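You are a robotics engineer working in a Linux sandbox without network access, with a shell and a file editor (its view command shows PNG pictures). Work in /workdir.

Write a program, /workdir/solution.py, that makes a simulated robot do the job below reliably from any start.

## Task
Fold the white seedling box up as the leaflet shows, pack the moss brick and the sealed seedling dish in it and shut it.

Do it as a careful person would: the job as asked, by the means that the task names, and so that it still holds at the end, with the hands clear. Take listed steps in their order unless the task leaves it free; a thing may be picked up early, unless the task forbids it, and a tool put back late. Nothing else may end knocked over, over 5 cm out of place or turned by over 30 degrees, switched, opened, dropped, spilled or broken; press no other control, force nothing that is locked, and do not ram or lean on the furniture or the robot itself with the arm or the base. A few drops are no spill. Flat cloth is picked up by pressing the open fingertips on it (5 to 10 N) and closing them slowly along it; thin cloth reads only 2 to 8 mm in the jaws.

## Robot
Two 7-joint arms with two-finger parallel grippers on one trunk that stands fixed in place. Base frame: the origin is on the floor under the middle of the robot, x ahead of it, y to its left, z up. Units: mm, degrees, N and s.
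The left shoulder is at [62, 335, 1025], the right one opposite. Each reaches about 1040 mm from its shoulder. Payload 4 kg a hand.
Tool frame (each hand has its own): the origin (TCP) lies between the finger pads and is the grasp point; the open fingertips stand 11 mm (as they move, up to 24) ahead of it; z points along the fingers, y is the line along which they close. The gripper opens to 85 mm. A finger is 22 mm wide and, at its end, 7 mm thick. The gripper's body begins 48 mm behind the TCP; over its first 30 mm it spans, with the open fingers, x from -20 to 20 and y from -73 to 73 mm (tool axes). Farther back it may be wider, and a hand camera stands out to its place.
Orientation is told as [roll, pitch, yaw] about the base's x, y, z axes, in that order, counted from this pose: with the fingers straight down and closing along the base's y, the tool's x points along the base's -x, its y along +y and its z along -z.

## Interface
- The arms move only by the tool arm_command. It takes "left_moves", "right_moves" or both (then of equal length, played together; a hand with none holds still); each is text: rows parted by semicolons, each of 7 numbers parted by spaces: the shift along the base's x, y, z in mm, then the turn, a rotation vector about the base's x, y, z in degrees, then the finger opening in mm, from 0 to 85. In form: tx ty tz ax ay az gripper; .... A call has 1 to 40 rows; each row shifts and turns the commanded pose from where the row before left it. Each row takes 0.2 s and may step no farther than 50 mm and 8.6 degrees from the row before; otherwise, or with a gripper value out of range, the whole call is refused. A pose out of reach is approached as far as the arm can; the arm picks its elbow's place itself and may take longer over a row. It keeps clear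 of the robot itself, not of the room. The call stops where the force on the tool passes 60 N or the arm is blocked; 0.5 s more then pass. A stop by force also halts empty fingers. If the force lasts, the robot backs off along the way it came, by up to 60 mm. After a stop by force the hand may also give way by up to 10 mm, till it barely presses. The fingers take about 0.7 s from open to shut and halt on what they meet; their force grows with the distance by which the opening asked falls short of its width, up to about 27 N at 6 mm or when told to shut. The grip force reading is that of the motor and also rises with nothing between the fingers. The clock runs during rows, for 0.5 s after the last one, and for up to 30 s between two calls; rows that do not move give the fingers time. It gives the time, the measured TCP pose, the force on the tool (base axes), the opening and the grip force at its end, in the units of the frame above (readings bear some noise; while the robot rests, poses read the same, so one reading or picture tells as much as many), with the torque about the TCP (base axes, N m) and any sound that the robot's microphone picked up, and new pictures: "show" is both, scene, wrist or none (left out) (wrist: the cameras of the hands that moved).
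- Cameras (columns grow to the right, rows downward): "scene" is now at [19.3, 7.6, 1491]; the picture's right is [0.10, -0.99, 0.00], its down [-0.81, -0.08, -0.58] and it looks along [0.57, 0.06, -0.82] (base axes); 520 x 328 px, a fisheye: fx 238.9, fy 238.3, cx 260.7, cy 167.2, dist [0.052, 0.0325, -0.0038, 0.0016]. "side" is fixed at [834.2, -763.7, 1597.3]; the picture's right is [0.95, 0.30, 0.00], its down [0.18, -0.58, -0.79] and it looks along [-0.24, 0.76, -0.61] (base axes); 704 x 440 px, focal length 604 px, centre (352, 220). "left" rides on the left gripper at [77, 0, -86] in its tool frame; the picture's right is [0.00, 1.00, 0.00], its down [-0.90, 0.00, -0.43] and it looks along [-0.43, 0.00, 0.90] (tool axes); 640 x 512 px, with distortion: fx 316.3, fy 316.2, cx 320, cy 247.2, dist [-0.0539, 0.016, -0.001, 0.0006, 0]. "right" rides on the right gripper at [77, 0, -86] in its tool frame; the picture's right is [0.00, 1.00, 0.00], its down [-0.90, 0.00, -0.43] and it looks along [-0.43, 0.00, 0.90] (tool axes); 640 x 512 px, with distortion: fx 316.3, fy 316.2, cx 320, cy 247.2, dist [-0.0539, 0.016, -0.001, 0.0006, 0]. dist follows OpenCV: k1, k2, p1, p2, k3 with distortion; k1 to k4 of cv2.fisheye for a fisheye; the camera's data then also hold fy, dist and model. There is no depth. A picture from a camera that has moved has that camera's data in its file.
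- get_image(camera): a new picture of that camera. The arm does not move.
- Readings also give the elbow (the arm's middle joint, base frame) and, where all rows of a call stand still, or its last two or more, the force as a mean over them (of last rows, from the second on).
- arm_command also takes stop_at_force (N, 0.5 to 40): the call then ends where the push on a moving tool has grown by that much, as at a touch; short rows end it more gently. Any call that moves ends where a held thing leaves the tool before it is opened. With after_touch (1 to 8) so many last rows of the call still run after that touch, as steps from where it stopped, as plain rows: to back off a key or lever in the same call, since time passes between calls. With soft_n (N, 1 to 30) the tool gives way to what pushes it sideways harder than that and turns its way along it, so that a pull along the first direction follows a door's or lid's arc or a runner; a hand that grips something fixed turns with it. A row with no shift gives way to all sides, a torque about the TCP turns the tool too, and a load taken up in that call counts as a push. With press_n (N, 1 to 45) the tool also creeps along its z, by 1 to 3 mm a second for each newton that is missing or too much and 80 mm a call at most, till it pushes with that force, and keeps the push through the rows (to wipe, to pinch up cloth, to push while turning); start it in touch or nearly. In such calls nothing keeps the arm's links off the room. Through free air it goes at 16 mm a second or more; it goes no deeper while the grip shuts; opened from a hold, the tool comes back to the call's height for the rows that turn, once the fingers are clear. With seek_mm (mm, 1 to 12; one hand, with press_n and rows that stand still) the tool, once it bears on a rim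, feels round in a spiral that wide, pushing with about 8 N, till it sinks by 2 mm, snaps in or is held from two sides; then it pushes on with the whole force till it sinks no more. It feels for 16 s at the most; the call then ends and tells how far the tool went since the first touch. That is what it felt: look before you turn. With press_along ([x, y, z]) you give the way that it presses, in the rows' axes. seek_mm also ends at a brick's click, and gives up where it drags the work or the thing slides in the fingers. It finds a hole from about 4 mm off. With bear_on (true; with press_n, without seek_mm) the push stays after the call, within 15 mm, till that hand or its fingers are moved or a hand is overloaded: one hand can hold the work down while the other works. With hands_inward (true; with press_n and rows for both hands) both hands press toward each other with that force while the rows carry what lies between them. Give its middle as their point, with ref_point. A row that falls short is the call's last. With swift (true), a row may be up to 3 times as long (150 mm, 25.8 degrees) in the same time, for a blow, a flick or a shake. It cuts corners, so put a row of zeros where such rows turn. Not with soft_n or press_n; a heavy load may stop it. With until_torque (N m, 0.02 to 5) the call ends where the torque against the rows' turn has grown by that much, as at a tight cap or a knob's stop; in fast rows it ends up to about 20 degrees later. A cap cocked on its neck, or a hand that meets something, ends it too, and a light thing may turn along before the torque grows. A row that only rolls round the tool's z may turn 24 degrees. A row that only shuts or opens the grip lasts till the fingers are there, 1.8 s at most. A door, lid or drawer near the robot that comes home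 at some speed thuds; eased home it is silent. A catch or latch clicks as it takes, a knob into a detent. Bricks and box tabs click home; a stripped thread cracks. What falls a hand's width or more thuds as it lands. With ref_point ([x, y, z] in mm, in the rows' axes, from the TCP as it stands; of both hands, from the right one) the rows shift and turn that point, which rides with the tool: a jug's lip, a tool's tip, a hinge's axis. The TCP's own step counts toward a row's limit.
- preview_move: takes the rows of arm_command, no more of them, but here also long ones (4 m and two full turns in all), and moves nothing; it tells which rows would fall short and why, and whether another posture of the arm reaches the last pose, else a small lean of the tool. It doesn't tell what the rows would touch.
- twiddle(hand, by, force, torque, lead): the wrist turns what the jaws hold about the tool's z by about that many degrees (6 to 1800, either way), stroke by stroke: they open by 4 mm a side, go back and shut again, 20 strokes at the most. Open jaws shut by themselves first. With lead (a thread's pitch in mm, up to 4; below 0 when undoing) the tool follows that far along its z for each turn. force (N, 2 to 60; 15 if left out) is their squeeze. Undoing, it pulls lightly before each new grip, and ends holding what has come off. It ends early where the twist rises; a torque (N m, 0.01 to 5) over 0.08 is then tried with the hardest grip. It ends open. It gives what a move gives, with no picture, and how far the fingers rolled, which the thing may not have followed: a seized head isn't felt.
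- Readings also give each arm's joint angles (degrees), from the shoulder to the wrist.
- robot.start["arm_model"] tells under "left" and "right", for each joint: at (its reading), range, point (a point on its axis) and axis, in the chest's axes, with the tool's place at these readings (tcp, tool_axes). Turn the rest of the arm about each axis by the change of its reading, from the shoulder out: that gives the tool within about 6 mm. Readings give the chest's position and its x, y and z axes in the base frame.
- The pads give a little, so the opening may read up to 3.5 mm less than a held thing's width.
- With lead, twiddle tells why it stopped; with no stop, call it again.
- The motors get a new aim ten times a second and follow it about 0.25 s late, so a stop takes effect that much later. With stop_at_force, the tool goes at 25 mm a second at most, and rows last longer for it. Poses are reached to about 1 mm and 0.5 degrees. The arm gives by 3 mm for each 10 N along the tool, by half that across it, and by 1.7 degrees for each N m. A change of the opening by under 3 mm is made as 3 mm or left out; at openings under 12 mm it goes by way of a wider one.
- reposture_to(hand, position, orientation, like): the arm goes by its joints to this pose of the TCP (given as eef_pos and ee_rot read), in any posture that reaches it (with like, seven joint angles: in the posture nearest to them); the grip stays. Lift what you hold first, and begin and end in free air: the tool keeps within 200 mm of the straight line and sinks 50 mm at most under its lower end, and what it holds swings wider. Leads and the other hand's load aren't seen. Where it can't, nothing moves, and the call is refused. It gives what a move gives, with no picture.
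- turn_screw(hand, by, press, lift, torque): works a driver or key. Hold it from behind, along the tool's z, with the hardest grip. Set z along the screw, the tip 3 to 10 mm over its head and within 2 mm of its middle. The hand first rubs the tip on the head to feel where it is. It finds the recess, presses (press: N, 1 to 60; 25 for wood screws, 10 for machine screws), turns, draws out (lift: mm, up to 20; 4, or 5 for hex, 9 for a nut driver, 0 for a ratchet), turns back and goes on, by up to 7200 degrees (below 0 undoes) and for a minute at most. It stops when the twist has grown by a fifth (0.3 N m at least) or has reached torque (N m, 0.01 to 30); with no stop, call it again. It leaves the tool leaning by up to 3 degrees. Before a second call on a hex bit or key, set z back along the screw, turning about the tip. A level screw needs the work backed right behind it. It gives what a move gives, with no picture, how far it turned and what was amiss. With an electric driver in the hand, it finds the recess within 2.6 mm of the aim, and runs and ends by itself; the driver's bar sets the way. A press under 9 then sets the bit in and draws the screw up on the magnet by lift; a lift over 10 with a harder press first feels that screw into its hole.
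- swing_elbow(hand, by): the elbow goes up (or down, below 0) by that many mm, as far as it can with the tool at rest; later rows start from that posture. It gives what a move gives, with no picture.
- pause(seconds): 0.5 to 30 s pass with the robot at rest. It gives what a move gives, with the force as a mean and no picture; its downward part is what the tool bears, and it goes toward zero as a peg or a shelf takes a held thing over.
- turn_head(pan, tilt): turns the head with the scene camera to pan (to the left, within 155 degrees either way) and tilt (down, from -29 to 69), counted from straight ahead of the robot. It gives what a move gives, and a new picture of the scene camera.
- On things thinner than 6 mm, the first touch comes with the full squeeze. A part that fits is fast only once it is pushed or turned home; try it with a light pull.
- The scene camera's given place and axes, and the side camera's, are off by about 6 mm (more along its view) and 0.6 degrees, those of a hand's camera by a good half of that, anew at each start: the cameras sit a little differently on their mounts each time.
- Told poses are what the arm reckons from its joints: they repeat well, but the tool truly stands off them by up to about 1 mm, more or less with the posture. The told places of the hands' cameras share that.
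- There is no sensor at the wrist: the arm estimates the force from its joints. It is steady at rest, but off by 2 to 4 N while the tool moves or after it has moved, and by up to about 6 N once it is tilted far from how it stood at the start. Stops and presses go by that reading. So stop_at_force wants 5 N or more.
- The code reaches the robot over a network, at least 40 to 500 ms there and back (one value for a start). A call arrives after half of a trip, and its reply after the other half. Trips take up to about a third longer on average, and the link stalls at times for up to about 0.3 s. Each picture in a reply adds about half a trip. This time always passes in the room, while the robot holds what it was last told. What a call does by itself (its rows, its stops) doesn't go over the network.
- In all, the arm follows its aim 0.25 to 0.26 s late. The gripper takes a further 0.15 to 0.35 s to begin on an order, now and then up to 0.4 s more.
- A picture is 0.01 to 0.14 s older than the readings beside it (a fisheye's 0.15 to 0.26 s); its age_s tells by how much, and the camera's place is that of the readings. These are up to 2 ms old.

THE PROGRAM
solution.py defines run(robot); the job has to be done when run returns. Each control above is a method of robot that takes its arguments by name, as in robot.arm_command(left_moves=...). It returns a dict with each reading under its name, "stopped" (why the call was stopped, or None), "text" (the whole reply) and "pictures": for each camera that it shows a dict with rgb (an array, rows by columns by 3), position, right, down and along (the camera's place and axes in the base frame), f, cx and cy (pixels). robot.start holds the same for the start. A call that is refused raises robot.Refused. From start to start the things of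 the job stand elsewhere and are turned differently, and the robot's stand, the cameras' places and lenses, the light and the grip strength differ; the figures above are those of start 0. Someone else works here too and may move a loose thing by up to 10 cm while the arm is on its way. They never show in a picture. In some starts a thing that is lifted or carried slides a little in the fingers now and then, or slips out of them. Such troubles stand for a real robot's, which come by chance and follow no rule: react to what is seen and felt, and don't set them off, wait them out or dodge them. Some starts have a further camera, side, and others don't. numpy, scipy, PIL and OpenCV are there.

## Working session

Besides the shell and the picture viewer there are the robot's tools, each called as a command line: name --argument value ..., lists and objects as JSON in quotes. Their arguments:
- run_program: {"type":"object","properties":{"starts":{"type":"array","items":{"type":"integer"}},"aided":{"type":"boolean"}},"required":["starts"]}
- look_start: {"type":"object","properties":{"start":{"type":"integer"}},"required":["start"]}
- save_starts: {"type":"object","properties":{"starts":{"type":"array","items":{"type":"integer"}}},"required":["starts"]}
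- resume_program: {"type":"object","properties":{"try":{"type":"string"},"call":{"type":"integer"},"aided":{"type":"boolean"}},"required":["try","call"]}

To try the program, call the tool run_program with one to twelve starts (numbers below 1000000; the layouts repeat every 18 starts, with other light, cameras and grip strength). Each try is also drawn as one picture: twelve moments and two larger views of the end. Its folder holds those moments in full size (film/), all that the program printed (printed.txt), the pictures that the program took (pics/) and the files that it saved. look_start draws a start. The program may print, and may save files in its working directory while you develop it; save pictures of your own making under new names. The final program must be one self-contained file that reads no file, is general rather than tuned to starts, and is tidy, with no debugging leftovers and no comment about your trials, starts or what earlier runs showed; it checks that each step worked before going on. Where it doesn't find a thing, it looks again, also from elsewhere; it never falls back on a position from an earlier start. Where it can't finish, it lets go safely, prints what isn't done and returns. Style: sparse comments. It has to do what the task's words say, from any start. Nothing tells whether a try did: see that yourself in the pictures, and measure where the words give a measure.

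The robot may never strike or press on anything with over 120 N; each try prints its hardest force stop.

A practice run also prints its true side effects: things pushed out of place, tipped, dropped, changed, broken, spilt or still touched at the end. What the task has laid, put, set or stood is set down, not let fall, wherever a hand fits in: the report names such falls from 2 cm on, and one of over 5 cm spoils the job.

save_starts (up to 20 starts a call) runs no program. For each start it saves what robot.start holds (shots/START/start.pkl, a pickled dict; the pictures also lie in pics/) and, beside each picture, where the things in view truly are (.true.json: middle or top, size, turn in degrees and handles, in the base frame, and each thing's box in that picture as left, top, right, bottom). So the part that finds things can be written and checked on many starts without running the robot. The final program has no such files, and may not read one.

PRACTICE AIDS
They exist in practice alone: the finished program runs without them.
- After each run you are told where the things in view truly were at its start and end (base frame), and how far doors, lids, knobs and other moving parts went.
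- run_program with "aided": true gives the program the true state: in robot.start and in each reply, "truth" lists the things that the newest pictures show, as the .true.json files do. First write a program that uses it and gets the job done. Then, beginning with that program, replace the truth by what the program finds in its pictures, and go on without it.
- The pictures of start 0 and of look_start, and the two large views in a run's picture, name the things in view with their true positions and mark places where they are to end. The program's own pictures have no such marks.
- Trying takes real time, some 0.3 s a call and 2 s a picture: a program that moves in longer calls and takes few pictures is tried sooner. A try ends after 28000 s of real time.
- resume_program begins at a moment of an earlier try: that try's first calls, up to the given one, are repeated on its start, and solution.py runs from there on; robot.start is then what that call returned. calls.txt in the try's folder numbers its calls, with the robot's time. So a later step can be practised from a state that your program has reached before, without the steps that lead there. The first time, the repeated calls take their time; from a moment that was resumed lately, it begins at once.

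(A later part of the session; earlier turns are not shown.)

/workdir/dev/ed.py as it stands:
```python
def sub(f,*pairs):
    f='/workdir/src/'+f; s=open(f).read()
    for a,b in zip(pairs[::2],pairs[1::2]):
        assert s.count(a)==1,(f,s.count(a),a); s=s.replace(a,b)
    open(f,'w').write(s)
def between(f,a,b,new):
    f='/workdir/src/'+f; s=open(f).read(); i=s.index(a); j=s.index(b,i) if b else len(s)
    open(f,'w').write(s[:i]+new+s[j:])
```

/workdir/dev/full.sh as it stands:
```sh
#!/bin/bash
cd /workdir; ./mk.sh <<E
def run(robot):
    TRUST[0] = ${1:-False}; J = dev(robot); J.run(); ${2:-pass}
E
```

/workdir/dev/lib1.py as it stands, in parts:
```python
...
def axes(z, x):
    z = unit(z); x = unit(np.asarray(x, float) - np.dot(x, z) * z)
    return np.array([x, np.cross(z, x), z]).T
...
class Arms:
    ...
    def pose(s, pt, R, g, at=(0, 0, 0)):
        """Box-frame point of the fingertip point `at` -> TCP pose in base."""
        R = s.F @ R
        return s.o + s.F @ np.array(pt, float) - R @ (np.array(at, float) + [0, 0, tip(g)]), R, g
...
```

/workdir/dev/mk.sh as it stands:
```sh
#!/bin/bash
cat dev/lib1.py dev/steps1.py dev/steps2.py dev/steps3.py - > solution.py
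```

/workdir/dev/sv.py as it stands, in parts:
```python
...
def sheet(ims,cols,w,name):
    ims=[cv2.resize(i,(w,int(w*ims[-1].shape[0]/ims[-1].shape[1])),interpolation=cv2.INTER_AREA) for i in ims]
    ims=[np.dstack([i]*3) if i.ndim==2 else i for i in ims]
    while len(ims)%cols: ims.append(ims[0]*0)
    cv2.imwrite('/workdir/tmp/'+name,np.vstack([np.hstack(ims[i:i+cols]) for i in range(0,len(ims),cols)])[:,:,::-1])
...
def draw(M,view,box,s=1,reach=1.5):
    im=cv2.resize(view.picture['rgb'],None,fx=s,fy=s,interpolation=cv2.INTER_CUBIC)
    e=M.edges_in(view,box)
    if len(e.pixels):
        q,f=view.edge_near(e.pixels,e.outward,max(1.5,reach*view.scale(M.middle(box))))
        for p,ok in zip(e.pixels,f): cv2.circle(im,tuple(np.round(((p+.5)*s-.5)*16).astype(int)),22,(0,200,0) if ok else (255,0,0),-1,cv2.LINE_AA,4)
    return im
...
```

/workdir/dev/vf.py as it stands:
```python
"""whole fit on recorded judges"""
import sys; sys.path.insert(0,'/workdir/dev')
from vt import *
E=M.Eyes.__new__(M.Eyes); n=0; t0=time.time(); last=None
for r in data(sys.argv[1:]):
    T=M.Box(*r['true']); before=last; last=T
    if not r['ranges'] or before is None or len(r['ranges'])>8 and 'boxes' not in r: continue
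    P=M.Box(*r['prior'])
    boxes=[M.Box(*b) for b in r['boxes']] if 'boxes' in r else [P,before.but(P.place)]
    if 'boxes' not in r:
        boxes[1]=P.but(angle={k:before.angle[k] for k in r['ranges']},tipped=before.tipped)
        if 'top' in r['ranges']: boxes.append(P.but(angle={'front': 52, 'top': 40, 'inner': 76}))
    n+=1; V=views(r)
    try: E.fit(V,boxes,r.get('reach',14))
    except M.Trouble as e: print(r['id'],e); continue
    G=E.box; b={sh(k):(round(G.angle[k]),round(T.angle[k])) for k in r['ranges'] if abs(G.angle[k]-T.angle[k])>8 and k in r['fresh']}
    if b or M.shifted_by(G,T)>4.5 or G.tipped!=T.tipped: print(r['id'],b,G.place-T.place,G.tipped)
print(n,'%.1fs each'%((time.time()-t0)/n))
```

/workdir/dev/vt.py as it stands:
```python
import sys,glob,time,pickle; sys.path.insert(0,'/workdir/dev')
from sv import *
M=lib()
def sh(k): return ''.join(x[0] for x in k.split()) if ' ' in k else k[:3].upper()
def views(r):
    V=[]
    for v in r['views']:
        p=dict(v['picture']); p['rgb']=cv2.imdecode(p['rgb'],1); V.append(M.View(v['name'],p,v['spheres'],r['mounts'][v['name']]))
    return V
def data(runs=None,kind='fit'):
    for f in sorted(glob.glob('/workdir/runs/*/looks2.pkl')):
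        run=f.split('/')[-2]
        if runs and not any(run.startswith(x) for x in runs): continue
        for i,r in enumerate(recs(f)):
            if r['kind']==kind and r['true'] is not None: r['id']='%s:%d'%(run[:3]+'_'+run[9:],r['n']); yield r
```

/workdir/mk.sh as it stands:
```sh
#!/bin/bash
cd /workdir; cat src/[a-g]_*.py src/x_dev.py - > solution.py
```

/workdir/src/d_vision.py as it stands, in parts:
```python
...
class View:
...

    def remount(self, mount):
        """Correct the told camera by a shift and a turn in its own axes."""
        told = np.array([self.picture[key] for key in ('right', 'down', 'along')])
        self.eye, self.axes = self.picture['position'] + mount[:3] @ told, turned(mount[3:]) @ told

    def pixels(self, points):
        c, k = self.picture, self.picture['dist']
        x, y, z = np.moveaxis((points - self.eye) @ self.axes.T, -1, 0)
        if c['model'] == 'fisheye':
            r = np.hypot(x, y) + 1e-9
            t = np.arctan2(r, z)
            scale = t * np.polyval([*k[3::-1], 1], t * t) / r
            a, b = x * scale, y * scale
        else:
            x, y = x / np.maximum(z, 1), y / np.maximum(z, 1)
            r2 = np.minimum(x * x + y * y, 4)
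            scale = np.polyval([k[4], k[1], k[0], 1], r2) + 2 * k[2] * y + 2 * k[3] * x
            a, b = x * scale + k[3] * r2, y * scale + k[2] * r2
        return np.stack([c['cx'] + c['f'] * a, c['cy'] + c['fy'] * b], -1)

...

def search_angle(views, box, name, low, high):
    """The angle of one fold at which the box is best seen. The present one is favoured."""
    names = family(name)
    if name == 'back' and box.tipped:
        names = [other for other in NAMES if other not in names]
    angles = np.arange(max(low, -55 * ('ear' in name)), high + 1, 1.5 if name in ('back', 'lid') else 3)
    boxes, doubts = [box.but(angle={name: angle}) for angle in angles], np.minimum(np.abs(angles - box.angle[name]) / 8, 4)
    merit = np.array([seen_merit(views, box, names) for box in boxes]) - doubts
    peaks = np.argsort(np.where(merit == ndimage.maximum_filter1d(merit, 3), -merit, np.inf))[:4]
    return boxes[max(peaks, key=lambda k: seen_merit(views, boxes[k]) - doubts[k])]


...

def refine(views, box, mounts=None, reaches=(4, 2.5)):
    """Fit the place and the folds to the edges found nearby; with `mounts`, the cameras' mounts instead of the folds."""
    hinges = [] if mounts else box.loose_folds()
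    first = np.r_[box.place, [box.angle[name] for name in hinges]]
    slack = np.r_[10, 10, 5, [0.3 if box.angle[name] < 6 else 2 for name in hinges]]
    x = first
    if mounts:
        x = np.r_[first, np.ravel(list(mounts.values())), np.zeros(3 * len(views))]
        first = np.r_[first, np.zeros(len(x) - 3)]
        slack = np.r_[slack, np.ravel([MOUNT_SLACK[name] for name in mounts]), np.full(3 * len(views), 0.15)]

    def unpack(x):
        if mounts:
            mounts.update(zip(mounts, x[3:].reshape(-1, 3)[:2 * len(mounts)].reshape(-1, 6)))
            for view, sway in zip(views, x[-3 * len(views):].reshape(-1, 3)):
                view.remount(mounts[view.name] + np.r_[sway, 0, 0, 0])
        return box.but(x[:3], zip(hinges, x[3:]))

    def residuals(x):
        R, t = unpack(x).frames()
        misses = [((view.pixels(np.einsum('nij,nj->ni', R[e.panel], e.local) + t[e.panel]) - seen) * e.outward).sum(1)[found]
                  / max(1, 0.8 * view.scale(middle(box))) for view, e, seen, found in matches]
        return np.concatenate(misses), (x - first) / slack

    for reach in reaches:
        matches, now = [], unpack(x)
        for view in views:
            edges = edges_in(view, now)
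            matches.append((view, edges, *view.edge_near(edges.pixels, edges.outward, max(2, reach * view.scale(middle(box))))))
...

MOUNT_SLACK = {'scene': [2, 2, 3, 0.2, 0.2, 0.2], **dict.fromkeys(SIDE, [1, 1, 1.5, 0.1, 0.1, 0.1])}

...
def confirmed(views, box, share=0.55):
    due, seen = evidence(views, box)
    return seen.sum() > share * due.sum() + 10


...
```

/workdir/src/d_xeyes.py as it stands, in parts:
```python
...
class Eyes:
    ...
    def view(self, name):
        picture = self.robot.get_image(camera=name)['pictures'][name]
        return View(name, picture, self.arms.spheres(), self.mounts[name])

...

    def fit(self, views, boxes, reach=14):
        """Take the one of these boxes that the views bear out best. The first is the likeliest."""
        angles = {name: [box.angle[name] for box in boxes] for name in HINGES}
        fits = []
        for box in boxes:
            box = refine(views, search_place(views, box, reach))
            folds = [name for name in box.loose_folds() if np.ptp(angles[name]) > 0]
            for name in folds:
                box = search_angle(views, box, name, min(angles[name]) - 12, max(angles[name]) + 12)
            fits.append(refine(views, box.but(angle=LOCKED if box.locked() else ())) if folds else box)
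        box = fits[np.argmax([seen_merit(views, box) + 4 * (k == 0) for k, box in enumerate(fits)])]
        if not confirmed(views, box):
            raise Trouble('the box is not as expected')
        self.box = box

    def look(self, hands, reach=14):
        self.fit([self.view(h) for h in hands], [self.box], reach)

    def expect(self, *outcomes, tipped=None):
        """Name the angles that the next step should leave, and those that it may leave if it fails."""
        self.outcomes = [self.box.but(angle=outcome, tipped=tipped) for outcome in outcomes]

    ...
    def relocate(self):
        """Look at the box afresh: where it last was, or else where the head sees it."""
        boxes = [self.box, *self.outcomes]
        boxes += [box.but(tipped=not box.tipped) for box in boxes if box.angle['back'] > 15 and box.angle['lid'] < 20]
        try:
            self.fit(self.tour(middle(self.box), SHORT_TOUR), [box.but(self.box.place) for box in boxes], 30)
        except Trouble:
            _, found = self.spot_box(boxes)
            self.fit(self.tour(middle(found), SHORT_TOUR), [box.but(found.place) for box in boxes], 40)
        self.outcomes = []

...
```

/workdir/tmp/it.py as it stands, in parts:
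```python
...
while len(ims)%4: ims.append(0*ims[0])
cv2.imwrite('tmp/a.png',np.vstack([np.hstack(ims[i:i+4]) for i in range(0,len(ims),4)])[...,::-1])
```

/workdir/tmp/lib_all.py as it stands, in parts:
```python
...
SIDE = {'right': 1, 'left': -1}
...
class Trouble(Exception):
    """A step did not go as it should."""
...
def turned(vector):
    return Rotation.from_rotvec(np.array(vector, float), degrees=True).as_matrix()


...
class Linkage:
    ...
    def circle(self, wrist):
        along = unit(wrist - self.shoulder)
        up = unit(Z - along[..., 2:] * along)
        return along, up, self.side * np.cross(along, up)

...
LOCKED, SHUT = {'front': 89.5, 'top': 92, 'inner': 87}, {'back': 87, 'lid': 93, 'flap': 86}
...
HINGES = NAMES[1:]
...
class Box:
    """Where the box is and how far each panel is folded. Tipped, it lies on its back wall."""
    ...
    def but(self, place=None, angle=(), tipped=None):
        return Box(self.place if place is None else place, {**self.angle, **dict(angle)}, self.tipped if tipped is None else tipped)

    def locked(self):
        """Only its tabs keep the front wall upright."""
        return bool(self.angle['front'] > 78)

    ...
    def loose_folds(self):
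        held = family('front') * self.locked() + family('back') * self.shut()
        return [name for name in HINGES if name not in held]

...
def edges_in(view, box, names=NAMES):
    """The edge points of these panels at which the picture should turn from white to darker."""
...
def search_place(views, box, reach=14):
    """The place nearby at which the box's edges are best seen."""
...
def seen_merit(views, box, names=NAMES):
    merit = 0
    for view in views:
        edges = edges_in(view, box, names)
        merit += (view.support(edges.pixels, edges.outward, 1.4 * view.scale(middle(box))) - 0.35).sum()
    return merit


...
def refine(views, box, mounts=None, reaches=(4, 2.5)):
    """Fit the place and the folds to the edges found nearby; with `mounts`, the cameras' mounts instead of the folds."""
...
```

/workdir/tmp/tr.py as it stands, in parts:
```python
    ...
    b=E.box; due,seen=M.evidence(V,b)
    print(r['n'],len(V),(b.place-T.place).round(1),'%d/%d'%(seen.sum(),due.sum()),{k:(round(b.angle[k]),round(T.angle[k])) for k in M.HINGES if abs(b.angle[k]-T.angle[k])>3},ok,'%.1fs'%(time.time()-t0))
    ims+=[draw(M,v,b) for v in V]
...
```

```bash
cd /workdir; grep -n "def draw" -A22 dev/sv.py; grep -n "def sheet" -A10 dev/sv.py; cat > tmp/w.py <<'E'
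import sys; sys.path.insert(0,'dev')
from vt import *
ims=[]
for r in data(['129']):
    if r['n'] in (205,221):
        T=M.Box(*r['true']); G=M.Box(*r['got'])
        for v in views(r):
            im=np.uint8(v.rgb).copy()
            for b,col in ((G,(255,0,0)),(T,(0,255,0))):
                for p in M.edges_in(v,b).pixels: cv2.circle(im,(int(p[0]),int(p[1])),1,col,-1)
            ims.append(im)
cv2.imwrite('tmp/a.png',np.vstack([np.hstack(ims[i:i+2]) for i in (0,2)])[...,::-1])
E
python3 tmp/w.py
```

```text
36:def draw(M,view,box,s=1,reach=1.5):
37-    im=cv2.resize(view.picture['rgb'],None,fx=s,fy=s,interpolation=cv2.INTER_CUBIC)
38-    e=M.edges_in(view,box)
39-    if len(e.pixels):
40-        q,f=view.edge_near(e.pixels,e.outward,max(1.5,reach*view.scale(M.middle(box))))
41-        for p,ok in zip(e.pixels,f): cv2.circle(im,tuple(np.round(((p+.5)*s-.5)*16).astype(int)),22,(0,200,0) if ok else (255,0,0),-1,cv2.LINE_AA,4)
42-    return im
43-np.set_printoptions(precision=2,suppress=True,linewidth=200)
44-def calibrated(M,n):
45-    V=survey_views(M,n); f=f'/workdir/tmp/cal{n}.pkl'
46-    import os
47-    if not os.path.exists(f):
48-        mounts={k:np.zeros(6) for k in ('left','right','scene')}
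49-        b=M.refine(V[:1]+V[3:],M.Box(TRUE[n%18]),mounts,(14,8,4,2)); pickle.dump((mounts,b.place),open(f,'wb'))
50-    mounts,pl=pickle.load(open(f,'rb'))
51-    for v in V: v.remount(mounts[v.name])
52-    return V,M.Box(pl)
53-def up(im): return np.ascontiguousarray(im[::-1,::-1])
54-def job_from(M,run,n,k=-1):
55-    class R:
56-        class Refused(Exception): pass
57-    r=R(); r.start=pickle.load(open(f'/workdir/shots/{n%18}/start.pkl','rb')); J=M.Job(r); E=J.eyes
58-    S=pickle.load(open(f'/workdir/runs/{run}/state.pkl','rb')); E.mounts=S['mounts']; E.bench=M.Bench.__new__(M.Bench); E.bench.__dict__.update(S['bench'])
12:def sheet(ims,cols,w,name):
13-    ims=[cv2.resize(i,(w,int(w*ims[-1].shape[0]/ims[-1].shape[1])),interpolation=cv2.INTER_AREA) for i in ims]
14-    ims=[np.dstack([i]*3) if i.ndim==2 else i for i in ims]
15-    while len(ims)%cols: ims.append(ims[0]*0)
16-    cv2.imwrite('/workdir/tmp/'+name,np.vstack([np.hstack(ims[i:i+cols]) for i in range(0,len(ims),cols)])[:,:,::-1])
17-def lib():
18-    import types
19-    src=''.join(open(f).read() for f in sorted(glob.glob('/workdir/src/[a-g]_*.py')))
20-    open('/workdir/tmp/lib_all.py','w').write(src)
21-    import sys; sys.path.insert(0,'/workdir/tmp'); import lib_all; return lib_all
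22-TRUE={0:(496,175,-43),1:(604,85,77),2:(450,-210,-100),3:(434,136,-75),4:(535,-4,-8),5:(435,-34,-76),6:(493,127,106),7:(413,76,-58),8:(419,98,-78),9:(417,98,-89),10:(423,139,-52),11:(498,238,-63),12:(451,204,-21),13:(478,129,-78),14:(516,142,-24),15:(420,136,-107),16:(383,-232,-115),17:(589,48,-42)}
```

View /workdir/tmp/a.png

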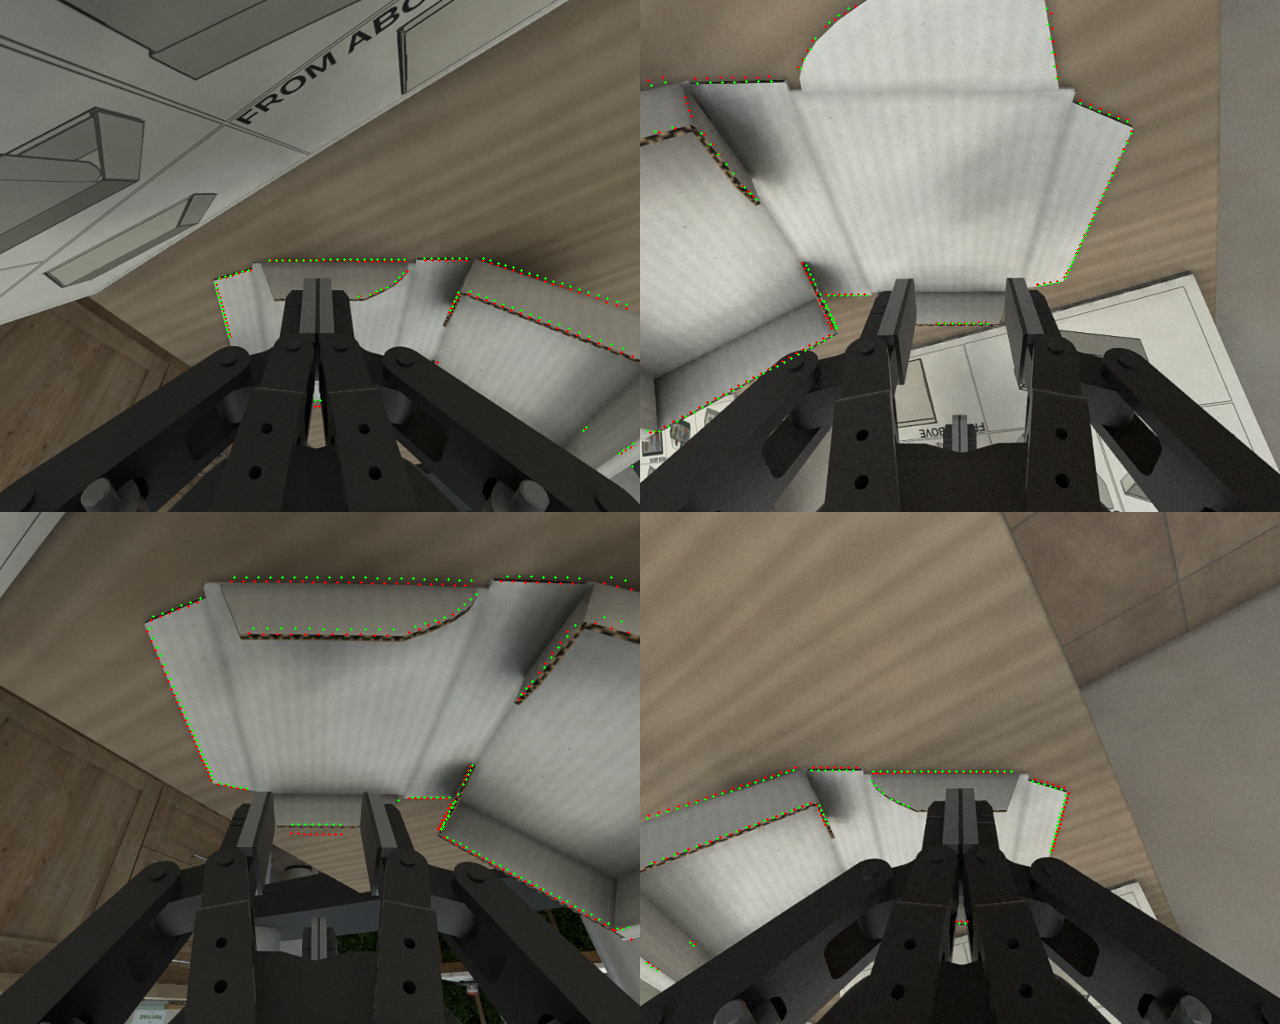

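```bash
cd /workdir; cat > tmp/w.py <<'E'
import sys; sys.path.insert(0,'dev')
from vt import *
for r in data(['129']):
    if r['n'] in (205,221):
        V=views(r); T=M.Box(*r['true']); print({sh(k):round(a) for k,a in T.angle.items()}, T.place)
        for b in r['boxes']:
            b=M.Box(*b); b=M.refine(V,M.search_place(V,b)); print(b.place,{sh(k):round(a) for k,a in b.angle.items()})
            k='left wing'
            print([[round(M.seen_merit([v],b.but(angle={k:a}))) for a in (0,14,30,45,51,60,70,80,90,95,99,104)] for v in V])
E
python3 tmp/w.py; cat dev/va.py
```

```text
{'FRO': 89, 'TOP': 94, 'INN': 85, 'BAC': 34, 'LID': 0, 'FLA': 0, 'rs': 91, 'rfe': 90, 'rbe': 86, 'rw': 99, 'ls': 91, 'lfe': 90, 'lbe': 86, 'lw': 0} [ 461.03 -296.17  -32.  ]
[ 459.19 -295.21  -32.37] {'FRO': 90, 'TOP': 92, 'INN': 87, 'BAC': 35, 'LID': 0, 'FLA': 0, 'rs': 92, 'rfe': 84, 'rbe': 86, 'rw': 98, 'ls': 93, 'lfe': 84, 'lbe': 88, 'lw': 0}
[[38, 37, 36, 37, 37, 37, 37, 37, 37, 37, 37, 37], [50, 53, 44, 39, 38, 39, 33, 31, 30, 31, 31, 31]]
[ 459.06 -295.56  -32.67] {'FRO': 90, 'TOP': 92, 'INN': 87, 'BAC': 35, 'LID': 0, 'FLA': 0, 'rs': 92, 'rfe': 84, 'rbe': 86, 'rw': 3, 'ls': 93, 'lfe': 84, 'lbe': 88, 'lw': 0}
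[[15, 14, 14, 15, 15, 15, 15, 14, 14, 14, 14, 14], [45, 44, 35, 31, 30, 32, 25, 24, 23, 23, 23, 23]]
{'FRO': 89, 'TOP': 94, 'INN': 85, 'BAC': 34, 'LID': 0, 'FLA': 0, 'rs': 91, 'rfe': 90, 'rbe': 86, 'rw': 99, 'ls': 91, 'lfe': 90, 'lbe': 86, 'lw': 99} [ 461.03 -296.17  -32.  ]
[ 459.74 -294.45  -32.04] {'FRO': 90, 'TOP': 92, 'INN': 87, 'BAC': 35, 'LID': 0, 'FLA': 3, 'rs': 91, 'rfe': 84, 'rbe': 83, 'rw': 99, 'ls': 93, 'lfe': 84, 'lbe': 87, 'lw': 101}
[[65, 72, 65, 65, 65, 65, 65, 65, 65, 69, 73, 73], [28, 27, 27, 34, 47, 36, 37, 37, 38, 40, 42, 40]]
[ 460.81 -293.38  -31.79] {'FRO': 90, 'TOP': 92, 'INN': 87, 'BAC': 34, 'LID': -1, 'FLA': 3, 'rs': 91, 'rfe': 84, 'rbe': 88, 'rw': 100, 'ls': 92, 'lfe': 84, 'lbe': 88, 'lw': 5}
[[70, 75, 72, 70, 71, 71, 71, 70, 71, 78, 78, 76], [29, 28, 29, 34, 48, 28, 29, 30, 30, 31, 33, 35]]
"""angle margins at the true place"""
import sys; sys.path.insert(0,'/workdir/dev')
from vt import *
def curve(V,box,name,angles):
    names=M.family(name)
    if name=='back' and box.tipped: names=[o for o in M.NAMES if o not in names]
    return np.array([M.seen_merit(V,box.but(angle={name:a}),names) for a in angles])
out=[]; t0=time.time()
for r in data(['095','099','104','106','108','114','12']):
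    if not r['ranges'] or len(r['ranges'])>8 and '-a' not in sys.argv: continue
    V=views(r); T=M.Box(*r['true']); T=M.refine(V,T).but(angle=T.angle)
    for k in r['ranges']:
        if k not in r['fresh'] or k in ('top',) or k=='inner' and T.locked() or k=='flap' and T.angle['lid']>80: continue
        t=T.angle[k]; A=np.arange(-55 if 'ear' in k else 0,111,4.); c=curve(V,T,k,A)
        near=np.abs(A-t)<7; far=np.abs(A-t)>16
        if not near.any(): continue
        out.append((c[near].max()-c[far].max(), r['id'], sh(k), round(t), A[far][c[far].argmax()], round(c[near].max(),1)))
out.sort(); print(len(out),'neg',sum(o[0]<0 for o in out),'<3:',sum(o[0]<3 for o in out),'median %.1f'%np.median([o[0] for o in out]),'%.0fs'%(time.time()-t0))
print('; '.join('%.0f %s %s %d>%d'%o[:5] for o in out[:int(sys.argv[1]) if len(sys.argv)>1 else 16]))
```

```bash
cd /workdir; python3 - <<'E'
import sys; sys.path.insert(0,'dev')
from ed import *
between('d_xeyes.py','''    def fit(self, views''','''    def look(self''','''    def fit(self, views, boxes, reach=14):
        """Take the one of these boxes that the views bear out best. The first is the likeliest."""
        angles = {name: [box.angle[name] for box in boxes] for name in HINGES}
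        fits = []
        for expected in boxes:
            box = refine(views, search_place(views, expected, reach))
            folds = [name for name in box.loose_folds() if np.ptp(angles[name]) > 0]
            for name in folds:
                box = search_angle(views, box, name, min(angles[name]) - 12, max(angles[name]) + 12)
            if folds:
                box = refine(views, box.but(angle=LOCKED if box.locked() else ()))
            doubt = sum(surprise(box.angle[name] - expected.angle[name]) for name in folds) + 4 * bool(fits)
            fits.append((seen_merit(views, box) - doubt, box))
        box = max(fits, key=lambda found: found[0])[1]
        if not confirmed(views, box):
            raise Trouble('the box is not as expected')
        self.box = box

''')
between('d_xeyes.py','''        self.outcomes = [self.box.but(angle=outcome''','''        boxes += [box.but(tipped''','''        self.outcomes = [{'angle': angles, 'tipped': tipped} for angles in outcomes]

    def judge(self, hands=SIDE):
        """See which of the expected outcomes has come about, if any."""
        self.fit([self.view(h) for h in hands], [self.box.but(**outcome) for outcome in [*self.outcomes, {}]])
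        self.outcomes = []

    def relocate(self):
        """Look at the box afresh: where it last was, or else where the head sees it."""
        boxes = [self.box.but(**outcome) for outcome in [{}, *self.outcomes]]
''')
sub('d_xeyes.py',"[box.but(self.box.place) for box in boxes], 30)","boxes, 30)")
sub('d_vision.py','''def search_angle(views, box, name, low, high):''','''def surprise(change):
    return np.minimum(np.abs(change) / 5, 8)


def search_angle(views, box, name, low, high):''',"np.minimum(np.abs(angles - box.angle[name]) / 8, 4)","surprise(angles - box.angle[name])")
s=open('dev/vf.py').read()
s=s.replace("    n+=1; V=views(r)","    boxes=[b.but(boxes[-1].place,{k:boxes[-1].angle[k] for k in M.HINGES if np.ptp([x.angle[k] for x in boxes])<7}) for b in boxes]\n    n+=1; V=views(r)")
s=s.replace("for k in r['ranges'] if abs","for k in M.HINGES if abs")
open('dev/vf.py','w').write(s)
E
(python3 dev/vf.py 129 > tmp/o1 & python3 dev/vf.py 128 > tmp/o2 & python3 dev/vf.py 095 099 > tmp/o3 & python3 dev/vf.py 114 12{2,3,4,5,6,7} 13 > tmp/o4; wait); cat tmp/o[1-4]; nproc
```

```text
129_34:142 {'TOP': (38, 55), 'INN': (64, 52)} [ 1.15  0.41 -0.14] False
129_34:221 {'lw': (51, 99)} [-0.5   2.88  0.1 ] True
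129_34:235 {'lw': (52, 102)} [0.11 3.21 0.22] True
129_34:332 {'FLA': (70, 90)} [-0.01 -0.55 -0.04] False
129_34:353 {'FLA': (70, 90), 'rfe': (80, 90)} [0.28 0.28 0.17] False
14 10.3s each
12 4.9s each
099_20:95 {'lfe': (3, 87)} [ 1.52 -0.83 -0.07] False
099_20:297 {'lbe': (81, 101)} [2.35 0.71 0.12] False
099_22:155 {'lbe': (85, 94)} [0.34 1.63 0.27] False
099_22:183 {'rs': (94, 71), 'ls': (89, 71), 'lbe': (94, 86)} [0.85 0.73 0.39] False
099_22:192 {'TOP': (45, 37)} [ 0.31  2.94 -0.11] False
099_22:306 {'TOP': (39, 30), 'lbe': (86, 105)} [-0.56 -0.01  0.2 ] False
62 2.5s each
134_34:60 the box is not as expected
17 5.6s each
2
```

```bash
cd /workdir; cat > tmp/w.py <<'E'
import sys; sys.path.insert(0,'dev')
from vt import *
ims=[]
for r in data(['129','099']):
    if r['id'] in ('129_34:221','099_20:95'):
        V=views(r); T=M.Box(*r['true']); print(r['id'],{sh(k):round(a) for k,a in T.angle.items()}, T.place)
        k='left wing' if '129' in r['id'] else 'left front ear'
        for b in r.get('boxes',[r['prior']]):
            b=M.Box(*b); print('prior',b.angle[k]); b=M.refine(V,M.search_place(V,b)); 
            b=M.search_angle(V,b,k,-50,110); b=M.refine(V,b)
            print(b.place,{sh(k):round(a) for k,a in b.angle.items()},[M.seen_merit([v],b) for v in V])
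            ims+=[draw(M,v,b) for v in V]
sheet(ims,2,640,'a.png')
E
python3 tmp/w.py
```

```text
099_20:95 {'FRO': 0, 'TOP': 0, 'INN': 0, 'BAC': 0, 'LID': 0, 'FLA': 0, 'rs': 57, 'rfe': 86, 'rbe': 86, 'rw': 0, 'ls': 54, 'lfe': 87, 'lbe': 86, 'lw': 0} [ 508. -210.  -35.]
prior 87
[ 506.59 -208.76  -35.66] {'FRO': 0, 'TOP': 0, 'INN': 0, 'BAC': -1, 'LID': 0, 'FLA': 0, 'rs': 56, 'rfe': 86, 'rbe': 88, 'rw': 0, 'ls': 58, 'lfe': 85, 'lbe': 87, 'lw': -1} [np.float64(64.56477681694346), np.float64(98.52970097430077)]
129_34:221 {'FRO': 89, 'TOP': 94, 'INN': 85, 'BAC': 34, 'LID': 0, 'FLA': 0, 'rs': 91, 'rfe': 90, 'rbe': 86, 'rw': 99, 'ls': 91, 'lfe': 90, 'lbe': 86, 'lw': 99} [ 461.03 -296.17  -32.  ]
prior 98
[ 459.17 -294.4   -32.28] {'FRO': 90, 'TOP': 92, 'INN': 87, 'BAC': 35, 'LID': 0, 'FLA': 3, 'rs': 91, 'rfe': 84, 'rbe': 82, 'rw': 100, 'ls': 93, 'lfe': 84, 'lbe': 89, 'lw': 101} [np.float64(63.84786140307631), np.float64(46.18102930292118)]
prior 4.815119724244666
[ 460.54 -293.29  -31.9 ] {'FRO': 90, 'TOP': 92, 'INN': 87, 'BAC': 34, 'LID': -1, 'FLA': 3, 'rs': 91, 'rfe': 84, 'rbe': 88, 'rw': 100, 'ls': 92, 'lfe': 84, 'lbe': 88, 'lw': 51} [np.float64(71.53663984572148), np.float64(46.83151337622629)]
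```

View /workdir/tmp/a.png

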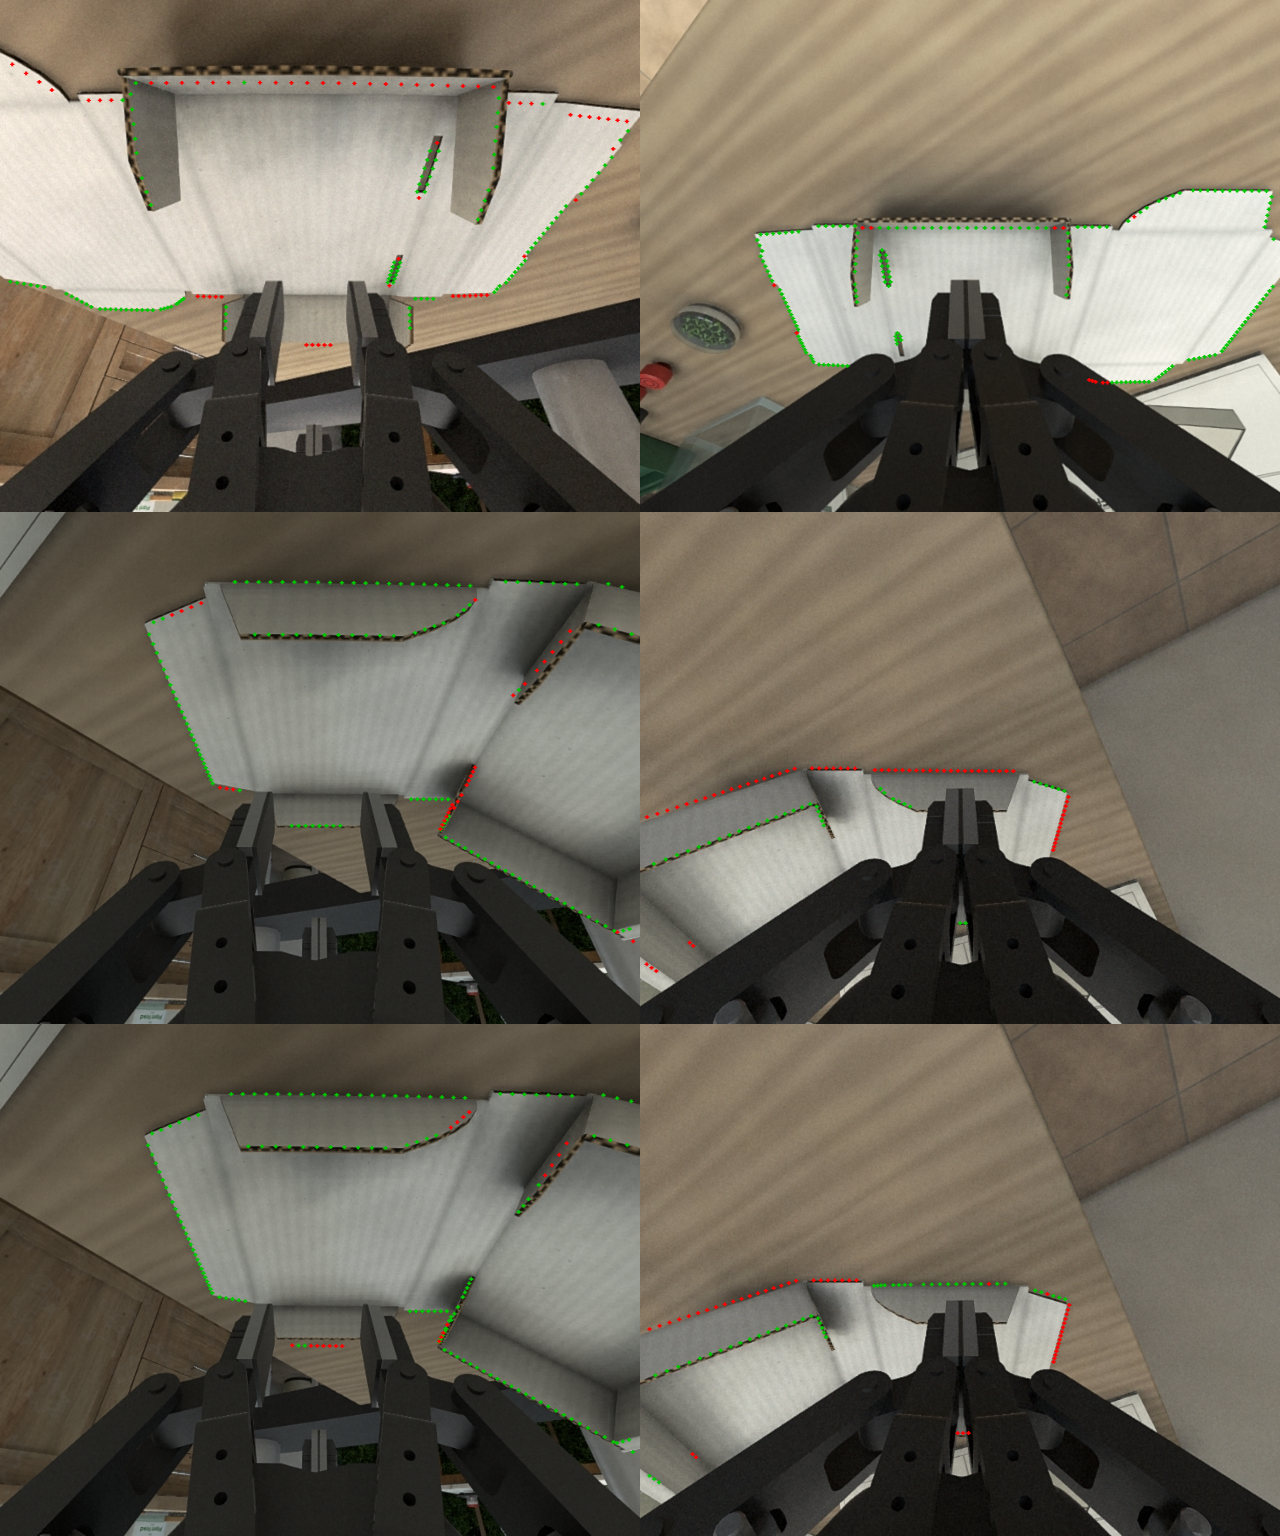

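```bash
cd /workdir; cat dev/vp.py; python3 - <<'E'
import sys; sys.path.insert(0,'dev')
from ed import *
between('d_vision.py','''def refine(views, box''','''    def residuals(x):
        R, t = unpack''','''def refine(views, box, mounts=None, reaches=(4, 2.5)):
    """Fit the place and the folds to the edges found nearby; with `mounts`, the cameras' mounts instead of the folds.

    Each view may also sway a little, as the arm stands off its told pose.
    """
    hinges, sways = [] if mounts else box.loose_folds(), np.zeros(3 * len(views))
    x = first = np.r_[box.place, [box.angle[name] for name in hinges], sways]
    slack = np.r_[10, 10, 5, [0.3 if box.angle[name] < 6 else 2 for name in hinges], sways + SWAY]
    if mounts:
        x = np.r_[box.place, np.ravel(list(mounts.values())), sways]
        first = np.r_[box.place, np.zeros(len(x) - 3)]
        slack = np.r_[slack[:3], np.ravel([MOUNT_SLACK[name] for name in mounts]), sways + 0.15]

    def unpack(x):
        if mounts:
            mounts.update(zip(mounts, x[3:-len(sways)].reshape(-1, 6)))
        for view, sway in zip(views, x[-len(sways):].reshape(-1, 3)):
            view.remount(mounts[view.name] if mounts else view.mount, sway)
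        return box.but(x[:3], zip(hinges, x[3:]))

''')
between('d_vision.py','''    def remount(self, mount):''','''    def pixels(self''','''    def remount(self, mount, sway=0):
        """Correct the told camera by a shift and a turn in its own axes."""
        told = np.array([self.picture[key] for key in ('right', 'down', 'along')])
        self.mount, self.eye, self.axes = mount, self.picture['position'] + (mount[:3] + sway) @ told, turned(mount[3:]) @ told

''')
sub('d_vision.py',"MOUNT_SLACK = {","SWAY = 0.3\nMOUNT_SLACK = {")
between('d_xeyes.py','''            fits.append((seen_merit''','''        self.box = box

    def look''','''            fits.append((seen_merit(views, box) - doubt, confirmed(views, box), box))
        _, seen, box = max(fits, key=lambda found: found[0])
        if not seen:
            raise Trouble('the box is not as expected')
''')
E
(python3 dev/vf.py 129 128 > tmp/o1 & python3 dev/vf.py 095 099 114 12{2,3,4,5,6,7} 13 > tmp/o2; wait); cat tmp/o[12]
```

```text
"""place accuracy from the priors, true angles"""
import sys; sys.path.insert(0,'/workdir/dev')
from vt import *
out=[]; rng=np.random.default_rng(0); t0=time.time()
for i,r in enumerate(data(['095','099','108','114','12'])):
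    if i%2: continue
    V=views(r); T=M.Box(*r['true']); B=T.but(T.place+rng.uniform(-1,1,3)*[8,8,3],{k:a+rng.uniform(-3,3)*(a>6) for k,a in T.angle.items()})
    G=M.refine(V,M.search_place(V,B)); due,seen=M.evidence(V,G)
    out.append((np.linalg.norm(M.middle(G)-M.middle(T)),abs(M.wrap(G.place[2]-T.place[2])),seen.sum()/due.sum(),r['id']))
a=np.array([o[:3] for o in out]); print(len(out),'pos',np.percentile(a[:,0],[50,90,100]),'yaw',np.percentile(a[:,1],[50,90,100]),'share',np.percentile(a[:,2],[0,10,50]),'%.0fs'%(time.time()-t0),['%.1f %s'%(o[0],o[3]) for o in sorted(out)[-3:]])
129_34:142 {'TOP': (38, 55), 'INN': (64, 52)} [ 1.02  0.29 -0.15] False
129_34:332 {'FLA': (69, 90)} [ 0.3  -0.32 -0.03] False
129_34:353 {'FLA': (69, 90)} [0.43 0.21 0.19] False
26 4.8s each
099_20:82 {} [ 4.17 -0.97 -0.17] False
099_20:297 {'lbe': (82, 101)} [2.32 0.78 0.12] False
099_22:155 {'lbe': (85, 94)} [0.14 1.31 0.16] False
099_22:183 {'rs': (94, 71), 'ls': (89, 71)} [0.64 0.57 0.39] False
099_22:192 {'TOP': (45, 37)} [ 0.28  2.87 -0.12] False
099_22:306 {'TOP': (39, 30), 'lbe': (86, 105)} [-0.6   0.07  0.18] False
134_34:60 the box is not as expected
79 2.4s each
```

```bash
cd /workdir; sed -i 's/^out=\[\]; rng/M.SWAY=float(sys.argv[1])\nout=[]; rng/' dev/vp.py; (python3 dev/vp.py 0.01 > tmp/o1 & python3 dev/vp.py 0.3 > tmp/o2; wait); cat tmp/o[12]; dev/full.sh True
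```

```text
202 pos [1.07 1.94 4.02] yaw [0.25 0.68 1.73] share [0.61 0.78 0.92] 85s ['3.3 099_33:225', '3.5 129_34:275', '4.0 095_19:73']
202 pos [0.94 1.9  4.05] yaw [0.27 0.66 1.74] share [0.65 0.84 0.96] 84s ['3.0 099_33:225', '3.4 129_34:275', '4.0 095_19:73']
```

run_program --starts '[37]' --aided true

```text
start 37: the program ran to its end; ended at 721 s after 267 calls; force stops 2, the hardest at 60 N; side effects: none; picture: runs/136_start37/film.png
truly, at the start (base frame, mm): white seedling box middle [604.0, 85.0, 741.0], turned 77.0 degrees; moss brick middle [793.0, -36.0, 748.0], turned -151.0 degrees; white seedling box inside top [602.0, 86.0, 743.0], turned 77.0 degrees; sealed seedling dish middle [669.0, -187.0, 748.0], turned -65.0 degrees; white seedling box right lid wing middle [457.0, 218.0, 741.0], turned to 0.0 degrees (shut 90.0, open 0.0); white seedling box right back ear middle [542.0, 209.0, 741.0], turned to 0.0 degrees (shut 90.0, open 0.0); white seedling box lid middle [438.0, 122.0, 741.0], turned to -0.0 degrees (shut 90.0, open 0.0); white seedling box back wall middle [518.0, 104.0, 741.0], turned to -0.0 degrees (shut 90.0, open 0.0); white seedling box right side middle [627.0, 190.0, 741.0], turned to 0.0 degrees (shut 90.0, open 0.0); white seedling box lid flap middle [363.0, 139.0, 741.0], turned to 0.0 degrees (shut 90.0, open 0.0); white seedling box left lid wing middle [415.0, 28.0, 741.0], turned to 0.0 degrees (shut 90.0, open 0.0); white seedling box right front ear middle [714.0, 170.0, 741.0], turned to -0.0 degrees (shut 90.0, open 0.0); white seedling box left back ear middle [496.0, 0.0, 741.0], turned to 0.0 degrees (shut 90.0, open 0.0); white seedling box front wall middle [689.0, 66.0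, 741.0], turned to -0.0 degrees (shut 90.0, open 0.0); white seedling box left side middle [580.0, -19.0, 741.0], turned to 0.0 degrees (shut 90.0, open 0.0); white seedling box wall top middle [712.0, 61.0, 741.0], turned to -0.0 degrees (shut 90.0, open 0.0)
truly, at the end (base frame, mm): white seedling box middle [427.0, 91.0, 741.0], turned -75.0 degrees; moss brick middle [793.0, -42.0, 748.0], turned -150.0 degrees; white seedling box inside top [429.0, 91.0, 743.0], turned -75.0 degrees; sealed seedling dish middle [669.0, -187.0, 748.0], turned -65.0 degrees; white seedling box left lid wing middle [538.0, 220.0, 815.0], turned to 1.4 degrees (shut 90.0, open 0.0); white seedling box left side middle [405.0, 177.0, 762.0], turned to 82.9 degrees (shut 90.0, open 0.0); white seedling box left back ear middle [478.0, 173.0, 764.0], turned to 74.4 degrees (shut 90.0, open 0.0); white seedling box lid flap middle [608.0, 138.0, 874.0], turned to 0.0 degrees (shut 90.0, open 0.0); white seedling box lid middle [562.0, 126.0, 813.0], turned to 17.9 degrees (shut 90.0, open 0.0); white seedling box left front ear middle [346.0, 135.0, 765.0], turned to 81.2 degrees (shut 90.0, open 0.0); white seedling box inner wall middle [357.0, 72.0, 786.0], turned to 70.6 degrees (shut 90.0, open 0.0); white seedling box back wall middle [508.0, 112.0, 753.0], turned to 33.9 degrees (shut 90.0, open 0.0); white seedling box wall top middle [338.0, 67.0, 777.0], turned to 42.9 degrees (shut 90.0, open 0.0); white seedling box front wall middle [350.0, 71.0, 758.0], turned to 50.8 degrees (shut 90.0, open 0.0)
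truly, parts that move: white seedling box right lid wing turns from 90 (shut) to 0 (open) degrees: 0 at the start, 0 to 1.1 on the way, 1.1 at the end; white seedling box right back ear turns from 90 (shut) to 0 (open) degrees: 0 at the start, -75.2 to 86.7 on the way, 86 at the end; white seedling box lid turns from 90 (shut) to 0 (open) degrees: -0 at the start, -0.2 to 17.9 on the way, 17.9 at the end; white seedling box back wall turns from 90 (shut) to 0 (open) degrees: -0 at the start, -0.5 to 33.9 on the way, 33.9 at the end; white seedling box right side turns from 90 (shut) to 0 (open) degrees: 0 at the start, 0 to 159.5 on the way, 89 at the end; white seedling box lid flap turns from 90 (shut) to 0 (open) degrees: 0 at the start, 0 to 0 on the way, 0 at the end; white seedling box left lid wing turns from 90 (shut) to 0 (open) degrees: 0 at the start, 0 to 1.4 on the way, 1.4 at the end; white seedling box right front ear turns from 90 (shut) to 0 (open) degrees: -0 at the start, -75.2 to 112.8 on the way, 87.1 at the end
survey [603.2  85.8  77.3] [-0.8  0.8  0.3] [-3.  0.] [-3.  3.]
18 fold_side r
  34 @606,87,77 rbe -43 rfe -43 rs 95
44 fold_side l
  60 @541,134,-85 lbe -44 lfe -44 ls 96 rs 92
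60 fold_ears r
  73 @542,132,-85 rbe 87 rfe 87
73 fold_ears l
  STOP 82 stopped in row 11 (right hand): the force on the tool passed its limit at 60 N (the readin
Setback: stopped in row 11 (right hand): the force on the tool passed its limit at 60 N (the readings are from after the stop); the commanded pose is now the measured one
  97 @566,120,-103 lfe 94
107 fold_ears l
  STOP 115 stopped in row 12 (right hand): the force on the tool passed its limit at 60 N (the readin
Setback: stopped in row 12 (right hand): the force on the tool passed its limit at 60 N (the readings are from after the stop); the commanded pose is now the measured one
  130 @511,138,-76 lbe 69 lfe 55 ls 89 | {'lfe': (77, 55)}
  133  | {'lfe': (76, 55)}
  140  | {'lfe': (79, 55)}
140 raise_front r
  143  | {'lfe': (77, 55)}
  148  | {'lfe': (77, 55)}
  158 @531,99,-85 FRO 32 INN 27 lfe 64 ls 76 TOP 2 | {'ls': (86, 76), 'lfe': (74, 64)}
158 roll_front r
  161  | {'lfe': (76, 64)}
  166  | {'lfe': (77, 64)}
  !! 182 heard: click, click
  189 @527,100,-84 FRO 89 INN 86 lfe 90 ls 90 rfe 90 rs 90 TOP 93 | {'ls': (79, 90), 'lfe': (80, 90)}
  192  | {'ls': (80, 90), 'lfe': (80, 90)}
  199  | ERR the box is not as expected | {'ls': (80, 90), 'lfe': (80, 90)}
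Setback: the box is not as expected
  214 @430,91,-75  | {'ls': (78, 90)}
214 raise_back r
  217  | {'ls': (77, 90)}
  226 @427,91,-75 BAC 34 FRO 51 INN 71 lbe 74 lfe 81 LID 18 rfe 87 TOP 43 | ERR the box is not as expected | {'FRO': (90, 51), 'TOP': (92, 43), 'INN': (87, 71), 'BAC': (-1, 34), 'LID': (1, 18)}
Setback: the box is not as expected
  241 ls 83 | {'FRO': (90, 51), 'TOP': (92, 43), 'INN': (87, 71), 'BAC': (43, 34), 'LID': (2, 18)}
241 raise_back r
  244  | ERR the box is not as expected | {'FRO': (90, 51), 'TOP': (92, 43), 'INN': (87, 71), 'BAC': (43, 34), 'LID': (2, 18)}
Setback: the box is not as expected
  259  | {'FRO': (90, 51), 'TOP': (92, 43), 'INN': (87, 71), 'BAC': (43, 34), 'LID': (3, 18)}
259 raise_back r
  262  | ERR the box is not as expected | {'FRO': (90, 51), 'TOP': (92, 43), 'INN': (87, 71), 'BAC': (43, 34), 'LID': (3, 18)}
Setback: the box is not as expected
Not done: raise the back wall, fold in the right wing, fold in the left wing, fold in the flap, pack the moss brick, pack the seedling dish, shut the lid
```

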